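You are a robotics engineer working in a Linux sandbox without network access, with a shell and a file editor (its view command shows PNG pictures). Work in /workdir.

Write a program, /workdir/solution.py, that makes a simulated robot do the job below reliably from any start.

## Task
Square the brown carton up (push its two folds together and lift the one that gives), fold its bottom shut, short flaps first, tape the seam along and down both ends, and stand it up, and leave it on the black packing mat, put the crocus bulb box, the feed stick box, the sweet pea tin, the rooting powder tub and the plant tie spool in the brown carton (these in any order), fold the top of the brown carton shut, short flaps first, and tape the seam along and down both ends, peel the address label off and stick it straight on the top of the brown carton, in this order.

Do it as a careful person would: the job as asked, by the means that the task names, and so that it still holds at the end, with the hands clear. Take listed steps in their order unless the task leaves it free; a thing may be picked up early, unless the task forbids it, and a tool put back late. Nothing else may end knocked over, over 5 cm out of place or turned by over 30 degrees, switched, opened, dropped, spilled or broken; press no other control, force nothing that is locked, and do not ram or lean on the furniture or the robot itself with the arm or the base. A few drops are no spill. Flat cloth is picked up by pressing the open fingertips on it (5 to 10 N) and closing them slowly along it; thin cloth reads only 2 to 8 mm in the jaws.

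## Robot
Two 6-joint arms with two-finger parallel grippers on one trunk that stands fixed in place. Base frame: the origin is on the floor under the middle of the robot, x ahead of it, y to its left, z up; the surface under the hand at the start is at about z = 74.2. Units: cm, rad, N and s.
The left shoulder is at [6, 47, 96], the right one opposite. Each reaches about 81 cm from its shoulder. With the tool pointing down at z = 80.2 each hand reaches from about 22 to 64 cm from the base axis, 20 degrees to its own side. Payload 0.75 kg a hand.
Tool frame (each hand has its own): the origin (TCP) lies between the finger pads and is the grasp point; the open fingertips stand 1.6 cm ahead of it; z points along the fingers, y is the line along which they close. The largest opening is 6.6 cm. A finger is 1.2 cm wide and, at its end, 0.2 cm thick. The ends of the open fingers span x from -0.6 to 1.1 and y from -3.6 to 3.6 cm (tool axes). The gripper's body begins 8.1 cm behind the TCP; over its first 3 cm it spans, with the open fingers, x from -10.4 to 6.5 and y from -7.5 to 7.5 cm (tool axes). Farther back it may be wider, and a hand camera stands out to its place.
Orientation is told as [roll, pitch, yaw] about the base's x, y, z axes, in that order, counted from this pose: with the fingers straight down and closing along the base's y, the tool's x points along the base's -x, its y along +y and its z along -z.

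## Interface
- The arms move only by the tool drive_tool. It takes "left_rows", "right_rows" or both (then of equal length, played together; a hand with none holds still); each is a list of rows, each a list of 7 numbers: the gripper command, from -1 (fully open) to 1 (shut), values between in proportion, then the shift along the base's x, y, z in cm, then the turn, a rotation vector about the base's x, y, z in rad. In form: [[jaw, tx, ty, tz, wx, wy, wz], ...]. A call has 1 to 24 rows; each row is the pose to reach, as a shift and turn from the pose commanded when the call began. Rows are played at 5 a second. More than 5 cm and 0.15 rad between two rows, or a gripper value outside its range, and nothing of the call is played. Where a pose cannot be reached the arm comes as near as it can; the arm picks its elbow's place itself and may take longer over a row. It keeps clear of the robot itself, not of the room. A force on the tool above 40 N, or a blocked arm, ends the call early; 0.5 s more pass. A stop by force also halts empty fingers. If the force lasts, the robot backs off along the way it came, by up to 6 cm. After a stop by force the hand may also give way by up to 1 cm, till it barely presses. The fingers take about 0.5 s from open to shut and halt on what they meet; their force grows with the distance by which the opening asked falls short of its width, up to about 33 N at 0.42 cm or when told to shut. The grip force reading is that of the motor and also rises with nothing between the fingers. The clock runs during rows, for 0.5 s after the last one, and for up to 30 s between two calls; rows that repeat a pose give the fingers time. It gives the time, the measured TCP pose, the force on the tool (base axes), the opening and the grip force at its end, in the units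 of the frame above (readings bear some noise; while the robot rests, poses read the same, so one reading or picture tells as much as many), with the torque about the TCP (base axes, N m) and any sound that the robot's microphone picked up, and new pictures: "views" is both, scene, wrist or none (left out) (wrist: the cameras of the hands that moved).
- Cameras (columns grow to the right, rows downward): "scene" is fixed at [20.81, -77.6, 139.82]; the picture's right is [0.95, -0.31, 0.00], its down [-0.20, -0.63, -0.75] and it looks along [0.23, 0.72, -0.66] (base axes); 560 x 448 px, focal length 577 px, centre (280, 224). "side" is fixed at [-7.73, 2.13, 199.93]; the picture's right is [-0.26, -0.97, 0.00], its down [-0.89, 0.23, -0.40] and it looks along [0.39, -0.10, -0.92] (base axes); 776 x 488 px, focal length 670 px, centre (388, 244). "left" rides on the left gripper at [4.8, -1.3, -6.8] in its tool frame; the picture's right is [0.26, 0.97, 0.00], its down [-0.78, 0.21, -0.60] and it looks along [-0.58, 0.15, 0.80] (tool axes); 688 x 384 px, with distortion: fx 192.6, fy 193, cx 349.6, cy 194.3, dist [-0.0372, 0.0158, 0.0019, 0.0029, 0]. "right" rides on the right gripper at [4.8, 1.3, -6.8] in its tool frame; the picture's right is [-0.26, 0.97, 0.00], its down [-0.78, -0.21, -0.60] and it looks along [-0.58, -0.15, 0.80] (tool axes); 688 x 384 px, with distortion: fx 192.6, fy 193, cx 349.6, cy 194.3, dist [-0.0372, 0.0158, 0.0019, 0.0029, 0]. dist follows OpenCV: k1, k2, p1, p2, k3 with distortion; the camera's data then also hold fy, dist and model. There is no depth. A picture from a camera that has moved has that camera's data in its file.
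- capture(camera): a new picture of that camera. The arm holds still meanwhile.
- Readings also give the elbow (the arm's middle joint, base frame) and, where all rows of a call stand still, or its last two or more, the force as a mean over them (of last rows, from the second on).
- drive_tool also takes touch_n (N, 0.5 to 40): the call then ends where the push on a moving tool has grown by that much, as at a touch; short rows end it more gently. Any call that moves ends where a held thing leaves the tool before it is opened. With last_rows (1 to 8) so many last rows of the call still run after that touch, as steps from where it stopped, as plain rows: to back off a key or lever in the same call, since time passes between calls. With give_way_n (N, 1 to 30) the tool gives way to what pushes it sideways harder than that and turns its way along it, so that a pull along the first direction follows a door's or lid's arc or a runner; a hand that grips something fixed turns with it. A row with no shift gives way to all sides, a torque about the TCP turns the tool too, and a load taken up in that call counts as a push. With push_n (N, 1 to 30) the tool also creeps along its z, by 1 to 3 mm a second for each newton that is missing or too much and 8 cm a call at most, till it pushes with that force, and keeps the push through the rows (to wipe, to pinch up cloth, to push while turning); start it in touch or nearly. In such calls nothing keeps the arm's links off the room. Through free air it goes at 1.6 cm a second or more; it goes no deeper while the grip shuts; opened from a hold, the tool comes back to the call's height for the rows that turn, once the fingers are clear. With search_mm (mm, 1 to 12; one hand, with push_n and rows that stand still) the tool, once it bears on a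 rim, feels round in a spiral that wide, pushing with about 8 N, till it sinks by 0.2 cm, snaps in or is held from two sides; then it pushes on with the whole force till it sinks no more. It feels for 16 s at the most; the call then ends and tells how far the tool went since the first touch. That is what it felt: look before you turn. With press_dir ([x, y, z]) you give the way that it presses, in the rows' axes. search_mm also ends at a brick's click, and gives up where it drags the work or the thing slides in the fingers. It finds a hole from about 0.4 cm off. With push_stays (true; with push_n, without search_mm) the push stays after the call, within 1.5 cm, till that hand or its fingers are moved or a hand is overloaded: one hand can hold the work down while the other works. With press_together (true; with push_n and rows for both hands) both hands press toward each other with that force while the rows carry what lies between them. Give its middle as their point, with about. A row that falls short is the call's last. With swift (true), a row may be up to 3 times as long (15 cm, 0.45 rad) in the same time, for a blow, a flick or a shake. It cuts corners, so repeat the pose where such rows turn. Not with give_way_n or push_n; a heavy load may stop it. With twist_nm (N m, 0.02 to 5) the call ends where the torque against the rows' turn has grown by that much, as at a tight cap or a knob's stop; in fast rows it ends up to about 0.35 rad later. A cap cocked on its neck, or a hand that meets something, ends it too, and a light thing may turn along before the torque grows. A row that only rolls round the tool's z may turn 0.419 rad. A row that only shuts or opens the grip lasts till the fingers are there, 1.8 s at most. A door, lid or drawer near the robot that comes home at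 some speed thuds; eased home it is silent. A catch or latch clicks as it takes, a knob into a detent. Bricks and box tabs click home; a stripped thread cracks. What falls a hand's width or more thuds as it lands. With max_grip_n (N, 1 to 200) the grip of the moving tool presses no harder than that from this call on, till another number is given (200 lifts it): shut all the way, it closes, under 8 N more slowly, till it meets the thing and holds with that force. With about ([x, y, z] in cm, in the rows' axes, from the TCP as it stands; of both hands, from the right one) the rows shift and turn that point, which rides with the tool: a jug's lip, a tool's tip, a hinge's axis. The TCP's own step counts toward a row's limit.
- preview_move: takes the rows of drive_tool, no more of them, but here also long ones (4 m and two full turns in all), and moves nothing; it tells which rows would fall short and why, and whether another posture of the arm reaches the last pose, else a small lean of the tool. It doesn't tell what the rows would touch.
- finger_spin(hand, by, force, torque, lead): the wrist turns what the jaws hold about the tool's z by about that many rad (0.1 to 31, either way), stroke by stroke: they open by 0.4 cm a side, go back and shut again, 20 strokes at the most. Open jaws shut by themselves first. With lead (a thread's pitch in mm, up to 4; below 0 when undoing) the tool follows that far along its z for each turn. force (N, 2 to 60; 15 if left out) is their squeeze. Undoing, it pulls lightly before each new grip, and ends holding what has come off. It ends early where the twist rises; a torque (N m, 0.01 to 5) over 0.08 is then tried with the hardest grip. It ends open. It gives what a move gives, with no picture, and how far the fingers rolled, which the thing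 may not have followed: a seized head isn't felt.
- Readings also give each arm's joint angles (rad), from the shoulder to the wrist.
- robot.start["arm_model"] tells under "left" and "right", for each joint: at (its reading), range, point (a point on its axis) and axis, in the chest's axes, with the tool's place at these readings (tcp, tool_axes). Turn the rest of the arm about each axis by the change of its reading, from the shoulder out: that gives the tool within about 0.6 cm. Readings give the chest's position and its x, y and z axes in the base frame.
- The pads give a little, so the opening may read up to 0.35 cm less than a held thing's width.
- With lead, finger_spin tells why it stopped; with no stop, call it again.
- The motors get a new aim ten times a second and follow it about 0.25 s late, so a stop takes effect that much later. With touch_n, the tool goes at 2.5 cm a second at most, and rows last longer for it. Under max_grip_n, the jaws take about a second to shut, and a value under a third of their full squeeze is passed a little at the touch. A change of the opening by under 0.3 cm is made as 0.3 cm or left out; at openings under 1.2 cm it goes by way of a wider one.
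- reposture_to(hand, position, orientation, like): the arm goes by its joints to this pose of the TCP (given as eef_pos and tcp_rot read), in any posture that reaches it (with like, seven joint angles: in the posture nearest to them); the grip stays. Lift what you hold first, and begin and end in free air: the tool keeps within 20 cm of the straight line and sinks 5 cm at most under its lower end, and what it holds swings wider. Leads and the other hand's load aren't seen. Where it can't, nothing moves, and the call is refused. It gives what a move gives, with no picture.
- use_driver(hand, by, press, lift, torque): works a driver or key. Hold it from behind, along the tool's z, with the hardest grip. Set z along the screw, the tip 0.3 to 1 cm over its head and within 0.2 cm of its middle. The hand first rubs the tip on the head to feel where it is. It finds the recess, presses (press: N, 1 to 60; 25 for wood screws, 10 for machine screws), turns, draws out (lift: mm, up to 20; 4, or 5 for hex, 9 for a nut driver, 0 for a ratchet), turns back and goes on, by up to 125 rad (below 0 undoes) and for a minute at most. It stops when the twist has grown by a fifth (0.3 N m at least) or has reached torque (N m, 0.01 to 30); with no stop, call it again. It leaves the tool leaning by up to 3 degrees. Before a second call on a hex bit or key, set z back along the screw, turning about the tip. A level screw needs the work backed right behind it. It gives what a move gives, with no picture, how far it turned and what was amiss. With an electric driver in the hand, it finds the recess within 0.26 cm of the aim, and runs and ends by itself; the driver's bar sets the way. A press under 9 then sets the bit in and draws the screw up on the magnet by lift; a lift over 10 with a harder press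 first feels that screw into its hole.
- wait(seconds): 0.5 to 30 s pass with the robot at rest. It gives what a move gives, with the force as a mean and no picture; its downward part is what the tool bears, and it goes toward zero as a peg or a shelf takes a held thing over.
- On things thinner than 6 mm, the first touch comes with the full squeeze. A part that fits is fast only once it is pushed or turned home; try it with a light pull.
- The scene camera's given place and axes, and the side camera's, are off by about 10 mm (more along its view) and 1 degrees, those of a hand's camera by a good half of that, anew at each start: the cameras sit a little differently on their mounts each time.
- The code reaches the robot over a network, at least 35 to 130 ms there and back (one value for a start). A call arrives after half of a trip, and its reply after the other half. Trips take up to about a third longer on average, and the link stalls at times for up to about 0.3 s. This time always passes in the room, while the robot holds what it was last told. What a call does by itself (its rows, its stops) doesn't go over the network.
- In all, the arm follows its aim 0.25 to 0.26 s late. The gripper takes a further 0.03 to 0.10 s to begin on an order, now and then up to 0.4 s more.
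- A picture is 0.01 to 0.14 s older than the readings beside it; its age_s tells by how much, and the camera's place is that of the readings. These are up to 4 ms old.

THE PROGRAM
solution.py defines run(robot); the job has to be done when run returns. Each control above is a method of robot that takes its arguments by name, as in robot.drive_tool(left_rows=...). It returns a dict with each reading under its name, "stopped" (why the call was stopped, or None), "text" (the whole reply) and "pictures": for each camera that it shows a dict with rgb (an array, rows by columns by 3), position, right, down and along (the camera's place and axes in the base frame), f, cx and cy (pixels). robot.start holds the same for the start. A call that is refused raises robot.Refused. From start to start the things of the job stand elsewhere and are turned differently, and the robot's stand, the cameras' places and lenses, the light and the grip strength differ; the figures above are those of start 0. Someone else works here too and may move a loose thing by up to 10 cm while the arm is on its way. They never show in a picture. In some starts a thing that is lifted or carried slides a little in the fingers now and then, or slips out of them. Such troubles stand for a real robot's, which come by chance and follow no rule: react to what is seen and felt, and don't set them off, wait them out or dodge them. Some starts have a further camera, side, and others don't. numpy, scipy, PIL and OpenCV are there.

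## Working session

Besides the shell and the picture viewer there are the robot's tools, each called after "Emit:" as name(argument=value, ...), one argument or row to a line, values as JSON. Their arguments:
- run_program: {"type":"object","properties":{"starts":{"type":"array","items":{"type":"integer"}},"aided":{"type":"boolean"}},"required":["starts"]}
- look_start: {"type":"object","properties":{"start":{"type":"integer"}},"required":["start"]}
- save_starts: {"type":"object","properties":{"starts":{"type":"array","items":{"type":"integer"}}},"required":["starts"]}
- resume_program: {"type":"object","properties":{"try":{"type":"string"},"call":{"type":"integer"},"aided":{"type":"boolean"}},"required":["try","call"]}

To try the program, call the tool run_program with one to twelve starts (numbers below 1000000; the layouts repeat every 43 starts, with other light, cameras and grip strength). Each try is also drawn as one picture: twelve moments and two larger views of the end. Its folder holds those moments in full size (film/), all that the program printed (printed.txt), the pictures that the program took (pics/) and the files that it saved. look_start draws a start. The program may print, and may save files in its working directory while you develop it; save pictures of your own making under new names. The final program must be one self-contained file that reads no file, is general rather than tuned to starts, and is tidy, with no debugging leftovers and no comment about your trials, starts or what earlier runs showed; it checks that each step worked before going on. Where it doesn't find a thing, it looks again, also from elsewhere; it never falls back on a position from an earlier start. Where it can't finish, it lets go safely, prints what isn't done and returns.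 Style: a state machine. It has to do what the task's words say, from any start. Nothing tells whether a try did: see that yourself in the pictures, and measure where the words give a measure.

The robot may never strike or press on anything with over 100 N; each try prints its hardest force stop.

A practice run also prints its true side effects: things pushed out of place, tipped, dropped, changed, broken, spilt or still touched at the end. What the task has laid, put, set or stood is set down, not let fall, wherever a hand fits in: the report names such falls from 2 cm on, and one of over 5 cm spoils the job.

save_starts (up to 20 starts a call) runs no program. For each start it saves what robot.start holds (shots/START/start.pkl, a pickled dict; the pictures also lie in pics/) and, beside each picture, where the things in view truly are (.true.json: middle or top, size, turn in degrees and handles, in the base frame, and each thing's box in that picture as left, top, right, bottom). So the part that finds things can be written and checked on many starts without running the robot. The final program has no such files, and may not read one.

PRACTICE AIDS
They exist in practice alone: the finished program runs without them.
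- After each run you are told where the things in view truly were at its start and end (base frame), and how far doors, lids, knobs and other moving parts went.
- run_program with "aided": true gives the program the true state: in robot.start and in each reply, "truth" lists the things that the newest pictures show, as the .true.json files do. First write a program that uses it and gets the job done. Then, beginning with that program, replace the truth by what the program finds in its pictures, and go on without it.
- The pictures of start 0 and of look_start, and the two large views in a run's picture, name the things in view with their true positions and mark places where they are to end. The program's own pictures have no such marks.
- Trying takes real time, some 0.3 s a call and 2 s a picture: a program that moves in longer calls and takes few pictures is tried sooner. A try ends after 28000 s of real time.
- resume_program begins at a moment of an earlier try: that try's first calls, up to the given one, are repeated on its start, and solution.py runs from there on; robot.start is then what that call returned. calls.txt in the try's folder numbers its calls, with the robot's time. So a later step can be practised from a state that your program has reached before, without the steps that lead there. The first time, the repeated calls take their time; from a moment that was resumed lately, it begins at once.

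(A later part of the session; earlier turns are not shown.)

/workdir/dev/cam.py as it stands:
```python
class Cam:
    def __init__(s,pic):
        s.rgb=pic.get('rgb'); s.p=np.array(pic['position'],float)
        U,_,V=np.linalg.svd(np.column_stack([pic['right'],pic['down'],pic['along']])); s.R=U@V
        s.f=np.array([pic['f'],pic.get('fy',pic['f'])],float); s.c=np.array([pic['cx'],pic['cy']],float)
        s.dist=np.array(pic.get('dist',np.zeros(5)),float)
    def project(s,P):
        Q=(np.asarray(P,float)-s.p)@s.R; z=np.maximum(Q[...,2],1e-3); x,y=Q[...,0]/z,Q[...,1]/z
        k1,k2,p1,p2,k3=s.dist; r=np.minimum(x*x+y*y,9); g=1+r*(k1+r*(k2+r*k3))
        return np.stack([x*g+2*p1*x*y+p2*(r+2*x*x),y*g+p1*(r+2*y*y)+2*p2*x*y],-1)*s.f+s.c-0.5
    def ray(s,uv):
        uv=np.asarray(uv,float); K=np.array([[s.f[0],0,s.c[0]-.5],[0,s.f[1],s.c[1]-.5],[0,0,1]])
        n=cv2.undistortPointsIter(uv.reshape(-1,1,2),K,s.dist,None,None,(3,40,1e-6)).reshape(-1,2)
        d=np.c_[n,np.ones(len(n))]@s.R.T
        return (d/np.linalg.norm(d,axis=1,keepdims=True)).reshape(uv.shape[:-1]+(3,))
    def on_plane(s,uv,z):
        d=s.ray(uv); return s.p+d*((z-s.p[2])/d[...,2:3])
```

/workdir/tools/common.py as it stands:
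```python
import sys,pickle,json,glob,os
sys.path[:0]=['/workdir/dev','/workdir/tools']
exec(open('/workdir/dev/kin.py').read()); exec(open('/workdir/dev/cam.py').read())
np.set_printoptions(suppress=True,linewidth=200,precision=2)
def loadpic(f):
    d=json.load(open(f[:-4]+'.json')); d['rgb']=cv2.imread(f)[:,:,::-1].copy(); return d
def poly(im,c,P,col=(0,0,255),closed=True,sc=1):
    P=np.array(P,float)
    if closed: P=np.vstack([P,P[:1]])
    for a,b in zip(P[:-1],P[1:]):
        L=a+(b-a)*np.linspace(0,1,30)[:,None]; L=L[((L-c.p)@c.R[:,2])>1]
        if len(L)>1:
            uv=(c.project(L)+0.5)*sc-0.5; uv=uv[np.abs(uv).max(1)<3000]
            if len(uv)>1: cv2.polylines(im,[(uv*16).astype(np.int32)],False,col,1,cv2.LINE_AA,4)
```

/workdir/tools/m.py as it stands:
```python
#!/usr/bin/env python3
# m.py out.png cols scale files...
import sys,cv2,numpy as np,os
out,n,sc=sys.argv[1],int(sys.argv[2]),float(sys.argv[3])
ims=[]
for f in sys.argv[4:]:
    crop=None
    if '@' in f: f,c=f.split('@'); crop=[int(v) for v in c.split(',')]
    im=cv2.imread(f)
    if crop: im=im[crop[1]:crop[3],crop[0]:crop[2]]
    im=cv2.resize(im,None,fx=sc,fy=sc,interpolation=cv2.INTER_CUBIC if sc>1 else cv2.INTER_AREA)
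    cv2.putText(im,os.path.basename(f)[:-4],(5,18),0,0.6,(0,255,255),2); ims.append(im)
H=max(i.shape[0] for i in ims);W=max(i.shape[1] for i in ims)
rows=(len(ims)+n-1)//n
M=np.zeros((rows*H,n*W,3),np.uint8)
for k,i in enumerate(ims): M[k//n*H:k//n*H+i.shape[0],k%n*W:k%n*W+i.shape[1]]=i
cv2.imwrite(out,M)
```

```bash
cd /workdir; for f in ov lb e47 e48 e49; do echo "#### $f"; cat dev/$f.py; done; echo; echo "### sfm"; cat cal/sfm.py cal/a1.py cal/a2.py; cat tools/dry.py
```

```text
#### ov
def corner(h,C,Rc,al,cam,f=0,out=0):
    s=SG[h]; e,n,u=Rc.T; k=s*(11.35*e-7.85*n); d=-s*unit(e-n); al=rad(al)
    return C+k+d*(3.3-out-0.6*abs(np.sin(al))),frame(d*np.cos(al)-u*np.sin(al),u*cam),-f*unit(k)
def overpath(c,psi,to,land,sg,d=7.0):
    C0=V(c[0],c[1],92.1-d); C1=V(to[0],to[1],74.2+d); M=V(min(to[0],c[0],38)-1,(c[1]+to[1])/2,94.5); R0_=Rz(rad(psi)); ax=unit(R0_@V(1,-1,0))
    turn=rad(land-(psi-90))
    up=[(C0+(M-C0)*[t*t,t*t,t],R0_,1,t) for t in np.linspace(0,1,9)]
    roll=[(M,rotv(ax*f*sg)@R0_,np.cos(f),1) for f in np.linspace(0,np.pi,31)[1:]]
    down=[(C1+(M-C1)*[t*t,t*t,t],Rz(turn*(1-t))@roll[-1][1],-1,t) for t in np.linspace(1,0,13)[1:]]
    return up,roll,down
def turnover(b,c,e,to,N=10,dbg=True):
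    L,R=b.L,b.R; psi=np.degrees(np.arctan2(e[1],e[0])); up,roll,down=overpath(c,psi,to,-135,1); pitch={L:(30,10,35),R:(30,10,40)}
    def W(a,C,Rc,k,t,f=N,out=0,dz=0):
        a0,am,a1=pitch[a]; al=a0 if k>0 else a1
        return corner(a.h,C+dz*Z,Rc,k*(al+(am-al)*t),1,f,out)
    def both(fn,**kw):
        ok=b.play({a:[(a.jaw,p-Rt@TIP,Rt,F) for p,Rt,F in fn(a)] for a in (L,R)},**{'free':False,**kw})
        if dbg: b.snap('scene'); t=b.T('brown carton'); print(b.n,t and (t['centre'],t['yaw'],t['tilt']),'gap %.2f'%norm(L.at()-R.at()),L.F,R.F)
        return ok
    travel(b,{a:(*W(a,*up[0],0,6)[:2],TIP,-1) for a in (L,R)}); b.settle([L,R])
    both(lambda a:[W(a,*up[0],0,o) for o in (4,2,1.2,0.6,0.2)]+[W(a,*up[0],f) for f in (2,5,8,N,N)])
    both(lambda a:[W(a,*x) for x in up[1:]]); both(lambda a:[W(a,*x) for x in roll[:15]]); both(lambda a:[W(a,*x) for x in roll[15:]])
    both(lambda a:[W(a,*x) for x in down[:-1]]+[W(a,*down[-1],dz=z) for z in (0.5,0,-0.4,-0.8,-0.8)])
    both(lambda a:[W(a,*down[-1],f,o,z) for f,o,z in ((5,0,-0.4),(0,0,0),(0,1,0),(0,3,0),(0,5,1),(0,7,4),(0,8,8),(0,8,12),(0,8,16))],free=True)
def upright(b,yaw):
    b.snap('side'); t=b.T('brown carton inside')
    if not t or t["top"][2]>80 or abs(t["yaw"])==90: 
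        t=b.T('brown carton')
        if not t or t['centre'][2]<77: print('no truth'); return V(38,-10,84.6),azim(yaw),azim(yaw+90)
        e=azim(t['yaw']); c=V(*t['centre'][:2],84.6)-7.67*np.cross(Z,e); e=e*np.sign(e@azim(yaw)); return c,e,np.cross(Z,e)
    e=azim(t['yaw']); e=e*np.sign(e@azim(yaw)); return V(*t['top'][:2],84.6),e,np.cross(Z,e)
def splay(b,c,e,n,to=75):
    L,R=b.L,b.R; out={L:n,R:-n}
    def W(a,t,f=0,up=0):
        o=out[a]; m=o*np.cos(rad(t))-Z*np.sin(rad(t))
        return c+7.5*o+5.5*(o*np.sin(rad(t))+Z*np.cos(rad(t)))-0.6*m+up*Z,leaning(o,40,o),f*m
    travel(b,{a:(*W(a,-25,0,6)[:2],TIP,1) for a in (L,R)}); b.settle([L,R])
    b.play({a:a.line([W(a,-25),W(a,-10,1)]+[W(a,t,2) for t in np.linspace(0,to,9)],1.5,off=TIP) for a in (L,R)},free=False)
    b.snap('side','scene'); b.show('pressed')
    b.play({a:a.line([W(a,to-20,0,1),W(a,20,0,3),W(a,20,0,9)],2,off=TIP) for a in (L,R)})
    b.snap('side','scene'); b.show('free'); b.wait(10); b.snap('side'); b.show('later')
def gather(b,c,e,n,tos=(7.3,6.3,5.3)):
    L,R=b.L,b.R; out={L:n,R:-n}
    def W(a,r,z,f=0): o=out[a]; return c+(r+0.6)*o+z*Z,leaning(o,25,o),-f*o
    travel(b,{a:(*W(a,15,9)[:2],TIP,1) for a in (L,R)})
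    b.play({a:a.line([W(a,14,4.5),W(a,11,4.5)],2,off=TIP) for a in (L,R)})
    for r in tos:
        b.play({a:a.line([W(a,r+1,4.8,2),W(a,r,5,2)],1.2,off=TIP) for a in (L,R)},free=False); b.wait(2); b.snap('side'); b.show('pushed')
        b.play({a:a.line([W(a,11,5)],2,off=TIP) for a in (L,R)}); b.snap('side'); b.show('free')
    b.play({a:a.line([W(a,13,14)],2,off=TIP) for a in (L,R)})
def swing(b,c,e,to,psi):
    R=b.R; p0=np.degrees(np.arctan2(e[1],e[0]))
    def W(t,z=0):
        ee=azim(p0+(psi-p0)*t); n=np.cross(Z,ee)
        return c+(V(*to,c[2])-c)*t-11.2*ee+z*Z,leaning(-n,12,n)
    travel(b,{R:(*W(0,10),TIP,-0.5)}); b.go(R,W(0,-0.3)[0],fix=1); b.jaws({R:1},2)
    b.play({R:R.line([W(t,-0.2) for t in np.linspace(0,1,13)],2,off=TIP)},free=False)
    b.jaws({R:-0.3}); b.rel(R,11*Z)
#### lb
def shift(b,c,e,to,psi,N=8):
    L,R=b.L,b.R; p0=np.degrees(np.arctan2(e[1],e[0])); lean={L:28,R:28}
    def W(a,t,f=N,out=0,up=0):
        ee=azim(p0+(psi-p0)*t); o=np.cross(Z,ee)*(1 if a is L else -1)
        Rt=leaning(unit(o-ee),34,o) if a is L else leaning(o,26,o)
        return c+(V(*to,c[2])-c)*t+o*(8.4+out)-4*ee+(up-2.5)*Z,Rt,-f*o
    def both(steps,**kw): b.play({a:[(a.jaw,p-Rt@TIP,Rt,F) for p,Rt,F in (W(a,*x) for x in steps)] for a in (L,R)},**kw)
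    if R.gq[4]<0:
        p,Rt,_=W(R,0,0,8,16); reposture(b,R,p,Rt,1)
    travel(b,{a:(*W(a,0,0,3,4)[:2],TIP,1 if a is L else -1) for a in (R,L)})
    both([(0,0,2.5,1),(0,0,1.5),(0,0,0.7),(0,2),(0,N),(0,N)]+[(t,) for t in np.linspace(0,1,16)[1:]]+[(1,),(1,2),(1,0,1),(1,0,3,1),(1,0,5,5)],free=False)
    b.snap('side'); b.show('shifted')
def flat(az,pitch): d=azim(az); return leaning(-d,90-pitch,np.cross(Z,d))
#### e47
def main(b):
    L,R=b.L,b.R
    c,e,n=upright(b,-45); print(c,e)
    b.world['carton']=Box(c-4.8*Z,(23,16,11.2),np.column_stack([e,n,Z]))
    shift(b,c,e,(38,3),15)
    c,e,n=b.mem['c']=upright(b,15); print(c,e)
    b.world['carton']=Box(c-4.8*Z,(23,16,11.2),np.column_stack([e,n,Z]))
    p=V(55.8,-17,81.5); Rt=flat(0,22)
    travel(b,{L:(V(40,22,100),R0,O,-1),R:(V(42,-25,100),R0,O,-1)})
    reposture(b,R,V(46,-22,95),Rt,-1)
    travel(b,{R:(p+V(-3,0,1),Rt,TIP,jaw_for(3))}); b.settle([R]); b.snap('right')
    travel(b,{L:(V(50,-2,95),leaning(Y,35,Y),O,-1)}); b.snap('left','scene')
    b.go(R,p+V(2,0,-0.3),step=1,fix=2,say=1); b.snap('right','left','scene')
#### e48
def main(b):
    L,R=b.L,b.R
    def see(tag):
        b.snap('right','left','scene'); t=b.T('address label'); print(b.n,tag,R.at(),R.F,R.width,t and (t['centre'],t['yaw'],t['tilt'],t['foot_top_z']))
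    b.rel(R,V(0.4,0,0.1),step=1,fix=1)
    b.jaws({R:1},2); see('shut')
    b.rel(R,V(-1,0,1),step=0.5,free=False); see('1')
    b.rel(R,V(-2,0,2),step=0.5,free=False); see('3')
    b.rel(R,V(-3,0,3),step=1,free=False); see('6')
    b.rel(R,V(-4,0,3),step=1,free=False); see('10')
#### e49
def main(b):
    L,R=b.L,b.R
    c,e,n=b.mem['c']; az=np.degrees(np.arctan2(e[1],e[0])); top=c+0.4*Z-2*n
    def see(tag):
        b.snap('right','left','scene'); t=b.T('address label'); k=t and V(*t['centre'])-c; d=R.at()-c; print(b.n,tag,V(d@e,d@n,d[2]),R.width,t and (V(k@e,k@n,k[2]),t['yaw']+90-az,t['tilt'],t['foot_top_z']))
    Rt=flat(az,22); Rl=leaning(azim(100),30,-azim(100))
    travel(b,{L:(top+3*e+8*n+8*Z,Rl,TIP,1)})
    b.rel(R,4*Z); b.go(R,top-1.5*e+8*Z,Rt,fix=1); see('over')
    b.go(R,top-1.5*e+5*Z,step=1); see('5')
    b.go(R,top-2.6*e+3*Z,step=1); see('3')
    b.go(R,top-3.4*e+1.2*Z,step=1); see('1')
    b.go(L,top+3*e+2*Z); b.go(L,top+3*e,F=-8*Z,step=1,free=False); see('pin')
    b.jaws({R:jaw_for(1.3)},2); see('open')
    b.rel(R,-2*e,step=0.5); see('out2')
    b.rel(R,-3*e,step=1); see('out5')
    b.rel(R,-4*e+4*Z)
    b.play({L:L.line([(top+5.2*e,None),(top-5.4*e,None)],1.5,off=TIP)},free=False); b.go(L,top+6*Z+4*n,F=O); see('wiped'); b.snap('side')

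### sfm
exec(open('/workdir/tools/common.py').read())
import scipy.sparse as sp, scipy.sparse.linalg as spl
def skew(v): return np.array([[0,-v[2],v[1]],[v[2],0,-v[0]],[-v[1],v[0],0]])
def features(rgb,mask):
    g=cv2.cvtColor(rgb,cv2.COLOR_RGB2GRAY); g=cv2.createCLAHE(2.0,(4,4)).apply(g)
    k,d=cv2.SIFT_create(3000,4,0.02,12,1.3,enable_precise_upscale=True).detectAndCompute(g,mask)
    d=np.sqrt(d/d.sum(1,keepdims=True))
    return np.array([x.pt for x in k]),d
def match(ca,cb,fa,fb,gate=0.12):
    ra,rb=ca.ray(fa[0]),cb.ray(fb[0]); t=unit(cb.p-ca.p)
    na=np.cross(t,ra); na/=np.linalg.norm(na,axis=1,keepdims=True)
    D=2-2*fa[1]@fb[1].T
    D=D+4*((np.abs(na@rb.T)>gate)|((ra@t)[:,None]<(rb@t)[None]-gate))
    j=D.argmin(1); two=np.partition(D,1,axis=1)[:,:2]; i=np.arange(len(j))
    ok=(D.argmin(0)[j]==i)&(two[:,0]<0.68*two[:,1])&(two[:,0]<0.3)
    i,j=i[ok],j[ok]
    if len(i)<12: return None
    a,b=ra[i]@ca.R,rb[j]@cb.R
    E,inl=cv2.findEssentialMat(a[:,:2]/a[:,2:],b[:,:2]/b[:,2:],np.eye(3),cv2.RANSAC,0.999,1.2/200)
    if inl is None or inl.sum()<10: return None
    inl=inl.ravel()>0; return i[inl],j[inl]
def tracks(cams,F):
    par={}
    def find(x):
        while par.setdefault(x,x)!=x: par[x]=par[par[x]]; x=par[x]
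        return x
    for a in range(len(cams)):
        for b in range(a):
            m=match(cams[a],cams[b],F[a],F[b])
            if m:
                for i,j in zip(*m): par[find((a,i))]=find((b,j))
    T={}
    for x in par: T.setdefault(find(x),[]).append(x)
    return [t for t in T.values() if len({v for v,_ in t})==len(t)]
def bundle(cams,obs,n,sig=(2.0,0.06),iters=25,scale=None):
    # obs: view,track,ray in camera axes
    v,t,d=obs; p0=np.array([c.p for c in cams]); Rz0=np.array([c.R for c in cams]); P,R=p0.copy(),Rz0.copy(); N=len(cams)
    fpx=np.array([c.f[0] for c in cams])[v]
    r=np.einsum('kij,kj->ki',R[v],d); A=np.zeros((n,3,3)); B=np.zeros((n,3)); M=np.eye(3)-r[:,:,None]*r[:,None]
    np.add.at(A,t,M); np.add.at(B,t,np.einsum('kij,kj->ki',M,P[v])); A+=np.eye(3)*1e-3; np.add.at(B,t[np.unique(t,return_index=True)[1]],1e-3*(P[v]+40*r)[np.unique(t,return_index=True)[1]])
    Xp=np.linalg.solve(A,B[...,None])[...,0]
    for it in range(iters):
        r=np.einsum('kij,kj->ki',R[v],d); q=Xp[t]-P[v]; L=np.linalg.norm(q,axis=1); u=q/L[:,None]
        res=(u-r)*fpx[:,None]; e=np.linalg.norm(res,axis=1); s=max(0.6,12*0.7**it); w=1/(1+(e/s)**2)/s**2
        Jx=(np.eye(3)-u[:,:,None]*u[:,None])*(fpx/L)[:,None,None]
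        Jr=np.cross(r[:,None,:],np.eye(3)[None]).transpose(0,2,1)*fpx[:,None,None]
        Jc=np.concatenate([-Jx,Jr],2)
        Hx=np.zeros((n,3,3)); gx=np.zeros((n,3)); np.add.at(Hx,t,w[:,None,None]*Jx.transpose(0,2,1)@Jx); np.add.at(gx,t,w[:,None]*np.einsum('kij,ki->kj',Jx,res))
        Hx+=np.eye(3)*2e-3; Hi=np.linalg.inv(Hx)
        W=np.zeros((n,N,6,3)); W[t,v]=w[:,None,None]*Jc.transpose(0,2,1)@Jx; W=W.reshape(n,N*6,3)
        Hc=np.zeros((N,6,6)); gc=np.zeros((N,6)); np.add.at(Hc,v,w[:,None,None]*Jc.transpose(0,2,1)@Jc); np.add.at(gc,v,w[:,None]*np.einsum('kij,ki->kj',Jc,res))
        WH=W@Hi; H=sp.block_diag(list(Hc)).toarray()-WH.transpose(1,0,2).reshape(N*6,-1)@W.transpose(1,0,2).reshape(N*6,-1).T; g=gc.ravel()-np.einsum('nij,nj->i',WH,gx)
        pw=np.tile(np.repeat(1/np.array(sig)**2,3),N); dev=np.c_[P-p0,[logR(a@b.T) for a,b in zip(R,Rz0)]].ravel()
        x=-np.linalg.solve(H+np.diag(pw),g+pw*dev)
        Xp-=np.einsum('nij,nj->ni',Hi,gx+np.einsum('nij,i->nj',W,x)); x=x.reshape(N,6)
        P+=x[:,:3]; R=np.array([rotv(a)@b for a,b in zip(x[:,3:],R)])
    return P,R,Xp,e,H
exec(open('/workdir/cal/sfm.py').read())
import time
L=pickle.load(open('/workdir/runs/005_start0/log.pkl','rb'))
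masks={}
for h in ('left','right'):
    m=cv2.imread('/workdir/tmp/fm_%s.png'%h); m=((m[...,1]<90)&(m[...,0]<170)).astype(np.uint8); m=cv2.morphologyEx(m,cv2.MORPH_OPEN,np.ones((5,5))); m[:135]=0
    masks[h]=(1-cv2.dilate(m,np.ones((13,13))))*255
views=[]
for cmd,r in L:
    for h,p in r['pictures'].items():
        views.append((h,Cam(p),q6(r[h+'_joint angles']) if h in SG else None,r))
cams=[v[1] for v in views]; t0=time.time()
F=[features(v[1].rgb,masks.get(v[0])) for v in views]; print([len(f[0]) for f in F],time.time()-t0)
T=tracks(cams,F); print(len(T),np.bincount([len(t) for t in T]),time.time()-t0)
o=[(v,k,i) for k,t in enumerate(T) for v,i in t]
obs=np.array([x[0] for x in o]),np.array([x[1] for x in o]),np.array([cams[v].ray(F[v][0][i])@cams[v].R for v,k,i in o])
P,R,Xp,e,H=bundle(cams,obs,len(T)); print(time.time()-t0,np.median(e),(e<1.5).mean())
for k,v in enumerate(views):
    print(k,v[0],((obs[0]==k)&(e<1.5)).sum(),(obs[0]==k).sum(),P[k]-cams[k].p,np.degrees(logR(R[k]@cams[k].R.T)))
pickle.dump(([(v[0],v[1].p,v[1].R,v[2]) for v in views],P,R,Xp,e,H,obs),open('/workdir/cal/a1.pkl','wb'))
exec(open('/workdir/cal/sfm.py').read())
views,P,R,Xp,e,H,obs=pickle.load(open('/workdir/cal/a1.pkl','rb'))
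L=pickle.load(open('/workdir/runs/005_start0/log.pkl','rb'))
Z=np.array([0,0,1.])
prev=[]
for k,(cmd,r) in enumerate(L):
    for h in r['pictures']:
        prev.append(q6(L[max(k-1,0)][1][h+'_joint angles']) if h in SG else None)
def torques(h,q):
    p,F,ax,pt=fk(h,q,True); w=pt[3]
    def tq(c,k): t=(np.cross(c-pt,-Z)*ax).sum(1); t[k:]=0; return t
    return np.array([tq(pt[2],2),tq(w,3),tq(w+10*F[:,2],6),tq(w+10*F[:,0],6)])/30
def cols(k,terms):
    h,p,Rc,q=views[k]; _,F,ax,pt=fk(h,q,True); J=np.vstack([np.cross(ax,p-pt).T,ax.T]); G=torques(h,q); out={}
    tg=np.array([1.5,1.0,1.0,0.05])@G
    for j in range(6):
        out[h,'dq',j]=J[:,j]
        if 'flex' in terms and j: out[h,'flex',j]=J[:,j]*tg[j]
        if 'dir' in terms: out[h,'dir',j]=J[:,j]*np.sign(q[j]-prev[k][j])
        if 'sgn' in terms and j>2: out[h,'sgn',j]=J[:,j]*np.tanh(tg[j]/0.02)
        if 'gain' in terms: out[h,'gain',j]=J[:,j]*(q[j]-[.5,0,1.8,0,1,0][j])
    for j in range(3):
        out[h,'mt',j]=np.r_[F[:,j],0,0,0]; out[h,'mr',j]=np.r_[0,0,0,F[:,j]]
        if 'base' in terms:
            a=np.eye(3)[j]; out[h,'bt',j]=np.r_[a,0,0,0]; out[h,'br',j]=np.r_[np.cross(a,p-SH[h]),a]
        a=np.eye(3)[j]; out['g','t',j]=np.r_[a,0,0,0]; out['g','r',j]=np.r_[np.cross(a,p-[38,-10,74]),a]
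    out['g','s',0]=np.r_[p-[38,-10,74],0,0,0]
    return out
ks=[k for k,v in enumerate(views) if v[3] is not None]
for terms in ([],['flex'],['flex','sgn'],['flex','dir'],['flex','gain'],['flex','base'],['flex','sgn','dir','gain']):
    C=[cols(k,terms) for k in ks]; names=sorted({n for c in C for n in c}); w=np.array([1,1,1,25,25,25.])
    A=np.vstack([np.array([c.get(n,np.zeros(6)) for n in names]).T*w[:,None] for c in C]); y=np.concatenate([np.r_[P[k]-views[k][1],logR(R[k]@views[k][2].T)]*w for k in ks])
    pri=np.array([{'mt':0.4,'mr':0.008,'bt':0.5,'br':0.02,'t':9,'r':1,'s':1}.get(n[1],0.05) for n in names])
    x=np.linalg.solve(A.T@A/0.1**2+np.diag(1/pri**2),A.T@y/0.1**2); r=(y-A@x).reshape(-1,6)/w
    print(terms,'rms mm',10*r[:,:3].std(0),'deg',np.degrees(r[:,3:].std(0)))
    for g in sorted({n[:2] for n in names}): print('     ',g,np.array([x[i] for i,n in enumerate(names) if n[:2]==g])*(1 if g[1] in('mt','bt','t') else 57.3))
import sys,pickle,os,importlib.util,numpy as np,json,glob,base64
os.chdir('/workdir/tmp')
spec=importlib.util.spec_from_file_location('sol','/workdir/solution.py'); S=importlib.util.module_from_spec(spec); spec.loader.exec_module(S)
st=int(sys.argv[1]) if len(sys.argv)>1 else 21
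start=pickle.load(open('/workdir/shots/%d/start.pkl'%st,'rb'))
truth={}
for f in glob.glob('/workdir/shots/%d/pics/*.true.json'%st):
    d=json.load(open(f)); d=d if isinstance(d,list) else d.get('things',d)
    for t in d: truth[t['name']]=t
class Rob:
    class Refused(Exception): pass
    def __init__(s):
        s.start=dict(start); s.start['truth']=list(truth.values()); s.r={k:v for k,v in s.start.items() if k not in('pictures','arm_model')}; s.r['stopped']=None; s.t=0
        s.pose={h:(np.array(start[h+'_eef_pos']),S.rpy2R(start[h+'_tcp_rot'])) for h in S.HANDS}; s.q={h:S.q6(start[h+'_joint angles']) for h in S.HANDS}
        if getattr(S,'RESUME',None):
            n,arms,mem=pickle.loads(base64.b64decode(S.RESUME))
            for h in arms: s.pose[h]=arms[h]['aim']; s.q[h]=arms[h]['q']
    def drive_tool(s,**kw):
        for h in S.HANDS:
            rows=kw.get(h+'_rows')
            if not rows: continue
            p0,R0=s.pose[h]; a=np.zeros(7); k=3 if kw.get('swift') else 1
            for r in rows:
                r=np.array(r); assert np.linalg.norm(r[1:4]-a[1:4])<=5*k and np.linalg.norm(S.logR(S.rotv(r[4:])@S.rotv(a[4:]).T))<=0.15*k,('row too long',h,r,a); a=r
                p,R=p0+r[1:4],S.rotv(r[4:])@R0; s.q[h]=S.ik(h,p,R,s.q[h])
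            s.pose[h]=(p,R); s.r[h+'_eef_pos']=p; s.r[h+'_tcp_rot']=S.R2rpy(R); q=s.q[h]; s.r[h+'_joint angles']=[q[0],q[1],0,*q[2:]]; n=len(rows)
        s.t+=0.2*n+0.6; s.r['clock']=s.t
        return dict(s.r)
    def reposture_to(s,hand,position,orientation,like):
        h=hand; s.pose[h]=(np.array(position),S.rpy2R(orientation)); s.q[h]=S.q6(like); s.r[h+'_eef_pos']=position; s.r[h+'_tcp_rot']=orientation; s.r[h+'_joint angles']=like; s.t+=4
        return dict(s.r)
    def capture(s,camera): 
        r=dict(s.r); r['pictures']={camera:start['pictures'].get(camera,start['pictures']['scene'])}; return r
    def wait(s,seconds): s.t+=seconds; return dict(s.r)
r=Rob()
import io,contextlib
buf=io.StringIO()
with contextlib.redirect_stdout(buf): S.run(r)
o=buf.getvalue(); print(o[o.index('Traceback'):] if 'Traceback' in o else o[-3000:] if 'Error' in o or 'Unreach' in o or len(sys.argv)>2 else 'ok','t=%.0f'%r.t)
```

```bash
cd /workdir; ls runs | tr '\n' ' '; for i in 30 31 32 33 34 35 36 37 38 39 40 41 42; do echo "## e$i"; cat dev/e$i.py; done
```

```text
003_start0 004_start0 005_start0 006_start0 007_start0 008_start0 009_start0 010_start0 011_start21 012_start21 013_start21 014_start21 015_start21 016_start21 017_start21 018_start21 019_start21 020_start21 021_start21 022_start21 023_start21 024_start21 025_start21 026_start21 027_start21 028_start21 029_start21 030_start21 031_start21 032_start21 033_start21 034_start21 035_start21 036_start21 037_start21 038_start21 039_start21 040_start21 041_start0 041_start21 042_start21 043_start21 044_start21 045_start21 046_start21 047_start21 048_start21 049_start21 050_start21 051_start21 052_start21 053_start21 054_start21 055_start21 056_start21 057_start21 058_start21 059_start21 060_start21 061_start21 062_start21 063_start21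 064_start21 065_start21 066_start21 067_start21 068_start21 069_start21 070_start21 071_start21 072_start21 073_start21 074_start21 075_start21 076_start21 077_start21 078_start21 079_start21 ## e30
def deeper(b,a,h,out,xdir):
    Rt=rotv(np.cross(Z,xdir)*rad(10))@frame(-Z,xdir); s=np.sign(Rt[:,1]@out); off=V(0,-s*3.5,1.6)
    travel(b,{a:(h-4.2*out+4*Z,Rt,off,-1)},skip=('carton',))
    b.go(a,h-4.2*out-3.5*Z,off=off,step=1.5,free=False); b.go(a,jaw=jaw_for(1.9),hold=1,free=False); b.snap('side'); b.show('squeezed'); print(a.width,a.grip,a.at()-a.want())
    b.wait(3); b.go(a,jaw=jaw_for(5.5),free=False); b.rel(a,10*Z); b.snap('side'); b.show('rest')
def fold2(b,a,h,out,xdir,swing=O,lean=42,press=1.5):
    al=rad(28); face=-out*np.cos(al)+Z*np.sin(al); Rv=rotv(np.cross(Z,swing))@frame(-Z,xdir)
    def Rt(l): return rotv(np.cross(out,Z)*rad(l))@Rv
    off=V(0,-np.sign(Rv[:,1]@out)*3.5,1.6)
    def P(i,u): return h-out*i+Z*u
    def edge(t,deep): return P(7.5*np.sin(rad(t))+0.6*deep,7.5*np.cos(rad(t))-deep)-2.5*face
    def run(wps,tag):
        b.play({a:a.line(wps,1.0,off=off)},free=False)
        b.snap('side'); b.show(tag); print(a.at(off)-a.want(off),a.F)
    travel(b,{a:(edge(-5,-3),Rt(lean),off,-1)})
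    b.go(a,edge(0,-0.8),off=off,fix=1)
    run([(edge(0,press),None)],0)
    run([(edge(12,press),None)],12)
    run([(edge(t,press),None) for t in (20,30)],30)
    run([(edge(t,press*0.6),None) for t in (40,50,60)],60)
    run([(P(5.4,0.7),Rt(lean*0.7)),(P(5.4,-0.2),Rt(25)),(P(5.6,-0.9),Rt(20))],90)
    b.wait(4)
    b.play({a:a.line([(P(3.5,3.5),None),(P(3,7),Rt(30)),(P(7,10),Rt(40))],2,off=off)})
def main(b):
    L,R=b.L,b.R
    c,e,n=b.mem['c']=cframe(b,-45)
    deeper(b,R,c-11.15*e,-e,-n); deeper(b,R,c+11.15*e,e,-n)
    c,e,n=b.mem['c']=cframe(b,-45); print(c,e)
    fold2(b,R,c+7.7*n+0.35*Z,n,-e)
    travel(b,{R:(V(38,-36,104),R0,O,-1)})
    c,e,n=b.mem['c']=cframe(b,-45); print(c,e); b.show()
    fold2(b,L,c-7.7*n-2*e+0.35*Z,-n,e,swing=-e*rad(35),lean=33)
    c,e,n=b.mem['c']=cframe(b,-45); print(c,e); b.show()
## e31
def main(b):
    L,R=b.L,b.R; b.mem['c']=(V(38.6,-10.85,91.8),Rz(rad(-45))@X,Rz(rad(-45))@Y)
    c,e,n=b.mem['c']=cframe(b,-45)
    fold(b,R,c+11.15*e,e,-n); fold(b,R,c-11.15*e,-e,-n)
    c,e,n=b.mem['c']=cframe(b,-45); print(c,e); b.show()
    fold(b,R,c+7.7*n+0.35*Z,n,-e,short=False,dbg=True)
    travel(b,{R:(V(38,-36,104),R0,O,-1)})
    c,e,n=b.mem['c']=cframe(b,-45); print(c,e); b.show()
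    fold(b,L,c-7.7*n-2*e+0.35*Z,-n,e,swing=-e*rad(35),lean=33,short=False,dbg=True)
    c,e,n=b.mem['c']=cframe(b,-45); print(c,e); b.show()
    press_both(b,c,e,n); b.snap('side','scene','left'); b.show()
## e32
def main(b):
    L,R=b.L,b.R
    c,e,n=b.mem['c']=cframe(b,-45); print(c,e)
    b.world['carton']=Box(c-8.6*Z,(23,16,18.3),np.column_stack([e,n,Z]))
    off=takegun(b); b.snap('scene')
    travel(b,{R:(c+15.5*e-4*Z,gunR(-10,-e)@G2T,off,None)}); b.settle([R],off); b.snap('scene','side','right','left'); print(gstate(b),R.at(off),[t['name'] for t in b.truth])
## e33
def main(b):
    L,R=b.L,b.R; c,e,n=b.mem['c']; off=b.mem['off']
    def W(s,z,th,fe=0,fz=0): return c+s*e+z*Z,gunR(th,-e)@G2T,fe*e+fz*Z
    def run(wps,*cams,step=1.0):
        b.play({R:R.line(wps,step,0.08,off=off)},free=False); b.snap(*cams); d=R.at(off)-c
        print(b.n,'s,n,z',V(d@e,d@n,d[2]),'F',R.F,R.T,'w',R.width,gstate(b)); b.show()
    run([W(13.5,-5,-10),W(12.55,-5,-10),W(12.55,-5,-10,-4)],'scene')
    run([W(12.55,0.35,-10,-4)],'scene','side')
    run([W(11.35+1.2*np.cos(rad(a)),0.35+1.2*np.sin(rad(a)),-10+a/9,-4*np.cos(rad(a)),-7*np.sin(rad(a))) for a in (30,60,90)]+[W(8,1.55,0,0,-8)],'scene')
    run([W(3,1.55,0,0,-8)],'scene','side','left')
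## e34
def main(b):
    L,R=b.L,b.R; c,e,n=b.mem['c']; off=b.mem['off']
    def W(s,z,th,fe=0,fz=0): return c+s*e+z*Z,gunR(th,-e)@G2T,fe*e+fz*Z
    def run(wps,*cams,step=1.0):
        b.play({R:R.line(wps,step,0.08,off=off)},free=False); b.snap(*cams); d=R.at(off)-c
        g=gstate(b); tr=''
        if g:
            v=V(*g[3][0])-g[0]; th=np.degrees(np.arctan2(-v@e,v[2]))-10.2; p=g[0]+gunR(th,-e)@V(14.15,-5.05,0)-c; tr=V(p@e,p@n,p[2],th)
        print(b.n,'s,n,z',V(d@e,d@n,d[2]),'true',tr,'F',R.F,R.T,'w',R.width)
    run([W(12.55,1.5,-10,-3),W(11.8,2.6,-10,-3,2)],'scene')
    run([W(10,2.4,-10,-3,0),W(9,2.0,-10,-3,-6)],'scene')
    run([W(3,2.0,-10,-3,-6)],'scene','side','left'); b.show()
## e35
def main(b):
    L,R=b.L,b.R; c,e,n=b.mem['c']; off=b.mem['off']; W,run=gunner(b)
    b.go(L,F=O,free=False); b.rel(L,3*Z-e); b.snap('left'); b.show()
    Rt=leaning(azim(80),45,Z); p=c+1*e+4*n+0.55*Z
    travel(b,{L:(p+azim(80)*10+10*Z,Rt,TIP,1)},skip=('carton',))
    run([W(-3,1.9,10,0,-6),W(-9,1.8,45,0,-6)],'scene','left'); b.show()
    b.go(L,p+1.5*Z); b.go(L,p,F=-12*Z,free=False)
    run([W(-11.35,1.8,55,0,-4),W(-12.6,1.3,60,0,-2),W(-12.8,0,65,2,0),W(-12.55,-1,65,3,0)],'scene')
    run([W(-12.55,-5.5,65,3,0)],'scene','side')
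    for th in (50,40,32,24): run([W(-12.55-max(0,(36-th)*0.05),-5.5,th,3,0)],'scene')
    run([W(-14,-5.5,24),W(-19,-4,24)],'scene','side',free=True); b.show()
## e36
def main(b):
    L,R=b.L,b.R
    c,e,n=b.mem['c']=cframe(b,-45); print(c,e)
    b.world['carton']=Box(c-8.6*Z,(23,16,18.3),np.column_stack([e,n,Z]))
    off=takegun(b,e); W,run=gunner(b); run([W(0,0,0)][:0]+[(None,None)],'scene')
    travel(b,{R:(*W(15.5,-4.5,-10)[:2],off,None)}); b.settle([R],off); run([(None,None)],'scene',free=True)
    run([W(13.3,-4.5,-10),W(13.1,-4.5,-10,-3)],'scene')
    run([W(13.1,1.5,-10,-3),W(12.3,2.6,-10,-3,2),W(10,2.4,-10,-1,0),W(9,2.0,-10,0,-6),W(3,2.0,-5,0,-6)],'scene')
    b.go(L,F=O,free=False); b.rel(L,3*Z-e); b.snap('left'); b.show()
    Rt=leaning(azim(80),45,Z); p=c+1*e+4*n+0.55*Z
    travel(b,{L:(p+azim(80)*10+10*Z,Rt,TIP,1)},skip=('carton',))
    run([W(-3,1.9,10,0,-6),W(-9,1.8,45,0,-6)],'scene','left'); b.show()
    b.go(L,p+1.5*Z); b.go(L,p,F=-12*Z,free=False)
    run([W(-11.35,1.8,55,0,-4),W(-12.6,1.3,60,0,-2),W(-12.8,0,65,2,0),W(-12.55,-1,65,3,0)],'scene')
    run([W(-12.55,-5.5,65,3,0)],'scene','side')
    for th in (50,40,32,24): run([W(-12.55-max(0,(36-th)*0.05),-5.5,th,3,0)],'scene')
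    run([W(-14,-5.5,24),W(-19,-4,24)],'scene','side',free=True); b.show()
## e37
def main(b):
    L,R=b.L,b.R; c,e,n=b.mem['c']
    turnover(b,c,e,(37.5,-15))
    c,e,n=b.mem['c']=upright(b,45); b.show()
    b.world['carton']=Box(c-1.5*Z,(23,16,18.3),np.column_stack([e,n,Z]))
    splay(b,c,e,n)
## e38
def main(b):
    L,R=b.L,b.R; c,e,n=b.mem['c']; C0=V(c[0],c[1],86.5); cam={L:-1,R:1}; a0={L:25,R:30}; sg={L:-1,R:1}; w=6.6
    def W(a,z,f=0,out=0):
        s=sg[a]; k=C0+s*(11.35*e-7.85*n); d=-s*unit(e-n); al=rad(a0[a])
        return k+d*(w/2-out-0.6*np.sin(al))+z*Z,frame(d*np.cos(al)-Z*np.sin(al),Z*cam[a]),-f*s*unit(11.35*e-7.85*n)
    def rep(tag):
        b.snap('scene'); t=b.T('brown carton inside') or b.T('brown carton'); print(tag,b.n,t and (t.get('top',t.get('centre')),t['yaw']),L.at(),R.at(),'gap %.2f'%norm(L.at()-R.at()),L.F,R.F)
    def both(fn,tag='',**kw):
        P={a:[(a.jaw,p-Rt@TIP,Rt,F) for p,Rt,F in fn(a)] for a in (L,R)}
        ok=b.play(P,**{'free':False,**kw}); rep(tag)
    N=10
    travel(b,{a:(*W(a,0,0,6)[:2],TIP,-1) for a in (L,R)}); b.settle([L,R])
    both(lambda a:[W(a,0,0,o) for o in (4,2,1.2,0.6,0.2)]+[W(a,0,f) for f in (2,5,8,N,N)],'sq')
    both(lambda a:[W(a,z,N) for z in (1,2,3)],'up')
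    b.wait(2); rep('wait')
    both(lambda a:[W(a,z,N) for z in (2,1,0)],'down')
    both(lambda a:[W(a,0,f,o) for f,o in ((5,0),(0,0),(0,1),(0,2))],'out',free=True)
    a0={L:5,R:5}
    both(lambda a:[W(a,1,0,o) for o in (2,2,2,1.2,0.6,0.2)]+[W(a,1,f) for f in (2,5,8,N,N)],'sq')
    both(lambda a:[W(a,z,N) for z in (2,3,4)],'up')
    b.wait(2); rep('wait')
## e39
def main(b):
    L,R=b.L,b.R
    c,e,n=upright(b,45); gather(b,c,e,n,(6.9,))
    travel(b,{L:(V(32,22,104),R0,O,-1)})
    c,e,n=upright(b,45); swing(b,c,e,(38,-10),135)
    c,e,n=b.mem['c']=upright(b,-45); print(c,e); b.show()
    if c[0]==37.5: c,e,n=V(38,-10,84.6),azim(-45),azim(45)
    b.world['carton']=Box(c-1.5*Z,(23,16,18.3),np.column_stack([e,n,Z]))
    fold(b,R,c+11.15*e,e,-n,shut=4.6); b.snap('side'); b.show(); fold(b,R,c-11.15*e,-e,-n); b.snap('side'); b.show()
    fold(b,R,c+7.7*n+0.35*Z,n,-e,short=False,dbg=True,t0=-9)
    travel(b,{R:(V(38,-36,104),R0,O,-1)})
    fold(b,L,c-7.7*n-2*e+0.35*Z,-n,azim(-45+10),swing=-e*rad(32),lean=33,short=False,dbg=True,t0=-9)
    b.snap('side'); b.show()
    press_both(b,c,e,n); b.snap('side','scene','left'); b.show()
## e40
def main(b):
    L,R=b.L,b.R
    def loc():
        c,e,n=b.mem['c']=upright(b,-45); b.show(str(c)); b.world['carton']=Box(c-1.5*Z,(23,16,18.3),np.column_stack([e,n,Z])); return c,e,n
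    c,e,n=loc()
    fold(b,R,c+11.15*e,e,-n,shut=4.6,hold=30); c,e,n=loc()
    fold(b,R,c-11.15*e,-e,-n,hold=0.5); c,e,n=loc()
    h=c+11.15*e; Rv=frame(-Z,-n)
    travel(b,{R:(h-0.7*e+9*Z,Rv,TIP,-1)}); b.go(R,h-1.5*e+2*Z,step=1.5); b.go(R,h-0.7*e-3*Z,step=1.5,free=False); b.jaws({R:jaw_for(2.1)}); b.wait(2); b.jaws({R:jaw_for(5.5)}); b.rel(R,12*Z); c,e,n=loc()
    fold(b,R,c+7.7*n+0.35*Z,n,-e,short=False,dbg=True,t0=-4)
    travel(b,{R:(V(38,-36,104),R0,O,-1)}); c,e,n=loc()
    fold(b,L,c-7.7*n-2*e+0.35*Z,-n,Rz(rad(10))@e,swing=-e*rad(32),lean=33,short=False,dbg=True,t0=-12)
    c,e,n=loc()
    press_both(b,c,e,n); b.snap('side','scene','left'); b.show()
## e41
def main(b):
    L,R=b.L,b.R
    def loc():
        c,e,n=b.mem['c']=upright(b,-45); b.show(str(c)); b.world['carton']=Box(c-1.5*Z,(23,16,18.3),np.column_stack([e,n,Z])); return c,e,n
    c,e,n=loc()
    close_long(b,c+V(-0.8,0.7,0),azim(-47),azim(43))
    travel(b,{R:(V(38,-36,104),R0,O,-1)}); c,e,n=loc()
    press_both(b,c,e,n,N=14); b.snap('side','scene','left'); b.show()
## e42
def main(b):
    L,R=b.L,b.R
    def loc():
        c,e,n=b.mem['c']=upright(b,-45); b.show(str(c)); b.world['carton']=Box(c-1.5*Z,(23,16,18.3),np.column_stack([e,n,Z])); return c,e,n
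    c,e,n=loc()
    fold(b,L,c-7.7*n-1*e+0.35*Z,-n,-e,swing=-e*rad(35),lean=38,short=False,dbg=True,t0=-12,hold=1)
    c,e,n=loc()
    press_both(b,c,e,n,N=14); b.snap('side','scene','left'); b.show()
```

```bash
cd /workdir; python3 tools/m.py tmp/a.png 2 1.0 shots/21/pics/000_scene.png shots/0/pics/000_side.png shots/21/pics/000_left.png shots/21/pics/000_right.png; ls shots/21/pics runs/079_start21 runs/079_start21/pics | head -60; cat tools/common.py tools/rect.py; python3 -c "
import json
for t in json.load(open('shots/21/pics/000_scene.true.json')): print(t)"; for e in 22 23 24 25 26 27 28 29; do echo "## e$e"; cat dev/e$e.py; done | head -60
```

```text
runs/079_start21:
calls.txt
film
film.png
pics
printed.txt
solution.py
states.pkl

runs/079_start21/pics:
439_scene.json
439_scene.png
445_right.json
445_right.png
446_left.json
446_left.png
447_scene.json
447_scene.png
449_right.json
449_right.png
450_left.json
450_left.png
451_scene.json
451_scene.png
453_right.json
453_right.png
454_left.json
454_left.png
455_scene.json
455_scene.png
457_right.json
457_right.png
458_left.json
458_left.png
459_scene.json
459_scene.png
462_right.json
462_right.png
463_left.json
463_left.png
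464_scene.json
464_scene.png
466_right.json
466_right.png
467_left.json
467_left.png
468_scene.json
468_scene.png
470_right.json
470_right.png
471_left.json
471_left.png
472_scene.json
472_scene.png
474_right.json
474_right.png
475_left.json
475_left.png
476_scene.json
476_scene.png
import sys,pickle,json,glob,os
sys.path[:0]=['/workdir/dev','/workdir/tools']
exec(open('/workdir/dev/kin.py').read()); exec(open('/workdir/dev/cam.py').read())
np.set_printoptions(suppress=True,linewidth=200,precision=2)
def loadpic(f):
    d=json.load(open(f[:-4]+'.json')); d['rgb']=cv2.imread(f)[:,:,::-1].copy(); return d
def poly(im,c,P,col=(0,0,255),closed=True,sc=1):
    P=np.array(P,float)
    if closed: P=np.vstack([P,P[:1]])
    for a,b in zip(P[:-1],P[1:]):
        L=a+(b-a)*np.linspace(0,1,30)[:,None]; L=L[((L-c.p)@c.R[:,2])>1]
        if len(L)>1:
            uv=(c.project(L)+0.5)*sc-0.5; uv=uv[np.abs(uv).max(1)<3000]
            if len(uv)>1: cv2.polylines(im,[(uv*16).astype(np.int32)],False,col,1,cv2.LINE_AA,4)
# rect.py out x0 x1 y0 y1 pxPerCm cols file:z ...   top view, x to the right, y up
exec(open('/workdir/tools/common.py').read())
out=sys.argv[1]; x0,x1,y0,y1,s=map(float,sys.argv[2:7]); n=int(sys.argv[7]); ims=[]
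for a in sys.argv[8:]:
    f,z=a.split(':'); c=Cam(loadpic(f))
    xs=np.arange(x0,x1,1/s); ys=np.arange(y1,y0,-1/s); G=np.stack([*np.meshgrid(xs,ys),np.full((len(ys),len(xs)),float(z))],-1)
    uv=c.project(G).astype(np.float32); im=cv2.remap(c.rgb[:,:,::-1].copy(),uv[...,0],uv[...,1],cv2.INTER_CUBIC)
    st=2 if s<40 else 1
    for x in range(int(np.ceil(x0)),int(x1)+1):
        if x%st==0:
            cv2.putText(im,str(x),(int((x-x0)*s)-8,im.shape[0]-4),0,0.4,(255,255,0))
            for y in range(int(np.ceil(y0)),int(y1)+1):
                if y%st==0: cv2.circle(im,(int((x-x0)*s),int((y1-y)*s)),1,(255,0,0),-1); cv2.putText(im,str(y),(2,int((y1-y)*s)+4),0,0.4,(255,255,0))
    cv2.putText(im,os.path.basename(f)[:-4]+' z'+z,(30,15),0,0.5,(0,255,255)); ims.append(im)
while len(ims)%n: ims.append(ims[0]*0)
cv2.imwrite(out,np.vstack([np.hstack(ims[i:i+n]) for i in range(0,len(ims),n)]))
time_s
things
## e22
def main(b):
    Rc,A,z0=pop(b); print(b.n,b.wall()); erect(b,Rc,z0); flip(b)
## e23
def main(b):
    L,R=b.L,b.R; u=Y
    B=V(39.0,0.8-11,74.55)
    def arc(t,r=15): return B+r*(-u*np.cos(rad(t))+Z*np.sin(rad(t)))
    b.wait(6)
    b.play({R:R.line([(arc(t)-dz*Z,None) for t,dz in ((120,0.2),(110,0),(100,-0.3))]+[(arc(90)-u+3*Z,None),(arc(90)-12*u+8*Z,None)],2,off=ER)}); print(b.wall())
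    flip(b)
## e24
def main(b):
    L,R=b.L,b.R
    Q=Rz(rad(-45)); c,e,n=V(38.5,-11.5,91.8),Q@X,Q@Y
    g=c-7.7*n+0.35*e; R2=Rz(rad(-43.5))@frame(-Z,-X)
    b.go(R,g+2*Z,R2,off=O,fix=1); b.go(R,g+0.7*Z,off=O,step=0.5,free=False,say=1)
    b.go(R,jaw=0,hold=2,free=False); b.rel(R,11*Z); b.world.update(room((38.5,-7))); b.world['carton']=Box(c-5*Z,(23,16,25.5),Q)
    c,e,n=cframe(b,-45); print(c,e)
    b.mem['c']=(c,e,n)
    short_flaps(b,c,e,n)
## e25
def hinge_turn(out,t): return rotv(np.cross(out,Z)*rad(t))
def foldN(b,a,h,out,xdir,t1=45,top=135,hold=5,r=5.5,dbg=True):
    Rv=frame(-Z,xdir); s=np.sign(Rv[:,1]@out)
    def on(t,r,side=0): return h+hinge_turn(out,t)@(r*Z+side*out)
    travel(b,{a:(on(0,11),Rv,O,-0.5)})
    b.go(a,on(0,r),off=O,fix=1); b.go(a,jaw=1,hold=2,free=False)
    b.play({a:a.line([(on(t,r),hinge_turn(out,t)@Rv) for t in np.linspace(0,t1,7)[1:]])},free=False); b.snap('side'); b.show('pinched')
    rt=r-1.6; path=[]; R1=hinge_turn(out,t1)@Rv; W=5.0
    for w in np.linspace(0.35,W,8)[1:]: path.append((jaw_for(w),on(t1,r,0.175-w/2),R1))
    b.play({a:path},free=False); b.snap('side'); b.show('open')
    off=V(0,s*W/2,1.6)
    b.play({a:a.line([(on(t,rt,0.175),hinge_turn(out,l)@Rv) for t,l in zip(np.linspace(t1,90,7)[1:],np.linspace(t1,0,7)[1:])],1.5,off=off)},free=False); b.snap('side'); b.show('90')
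    b.play({a:a.line([(on(t,np.interp(t,[90,135],[rt,2.8]),0.175),Rv) for t in np.linspace(90,top,5)[1:]],1.5,off=off)},free=False); b.snap('side'); b.show('top'); print(a.at(off)-a.want(off),a.F)
    b.wait(hold); b.rel(a,13*Z); b.snap('side'); b.show('rest')
def main(b):
    L,R=b.L,b.R
    c,e,n=cframe(b,-45); b.mem['c']=(c,e,n)
    foldN(b,R,c+11.15*e,e,-n)
    c,e,n=cframe(b,-45); print(c,e)
    foldN(b,R,c-11.15*e,-e,-n)
## e26
def main(b):
    L,R=b.L,b.R
    Q=Rz(rad(-50)); c,e,n=V(37.5,-11.5,91.8),Q@X,Q@Y; b.mem['c']=(c,e,n)
    g=c-7.7*n+0.35*e; R2=Rz(rad(-48.5))@frame(-Z,-X)
    b.go(R,g+2*Z,R2,off=O,fix=1); b.go(R,g+0.7*Z,off=O,step=0.5,free=False,say=1)
    b.world.update(room((38.5,-7))); b.world['carton']=Box(c-5*Z,(23,16,25.5),Q)
    b.go(R,jaw=0.2,hold=2,free=False); b.go(R,c-7.7*n+4*e+0.7*Z,leaning(e,20,-e),off=O); b.go(R,jaw=1,hold=2,free=False)
    c,e,n=b.mem['c']=cframe(b,-50); print(c,e)
    fold_short(b,L,c-11.15*e,-e)
    pinch(b,L,c+7.7*n-4*e+2.5*Z,leaning(-e,35,e)); release(b,R); b.snap('side'); b.show()
    fold_short(b,R,c+11.15*e,e); b.snap('scene')
## e27
def foldL(b,a,h,out,xdir,lean=42,hold=5,dbg=True):
    al=rad(70-lean); face=-out*np.cos(al)+Z*np.sin(al)
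    def Rt(l): return leaning(-out,l,xdir)
    s=np.sign(Rt(0)[:,1]@out); off=V(0,-s*3.5,1.6)
    def P(i,u): return h-out*i+Z*u
```

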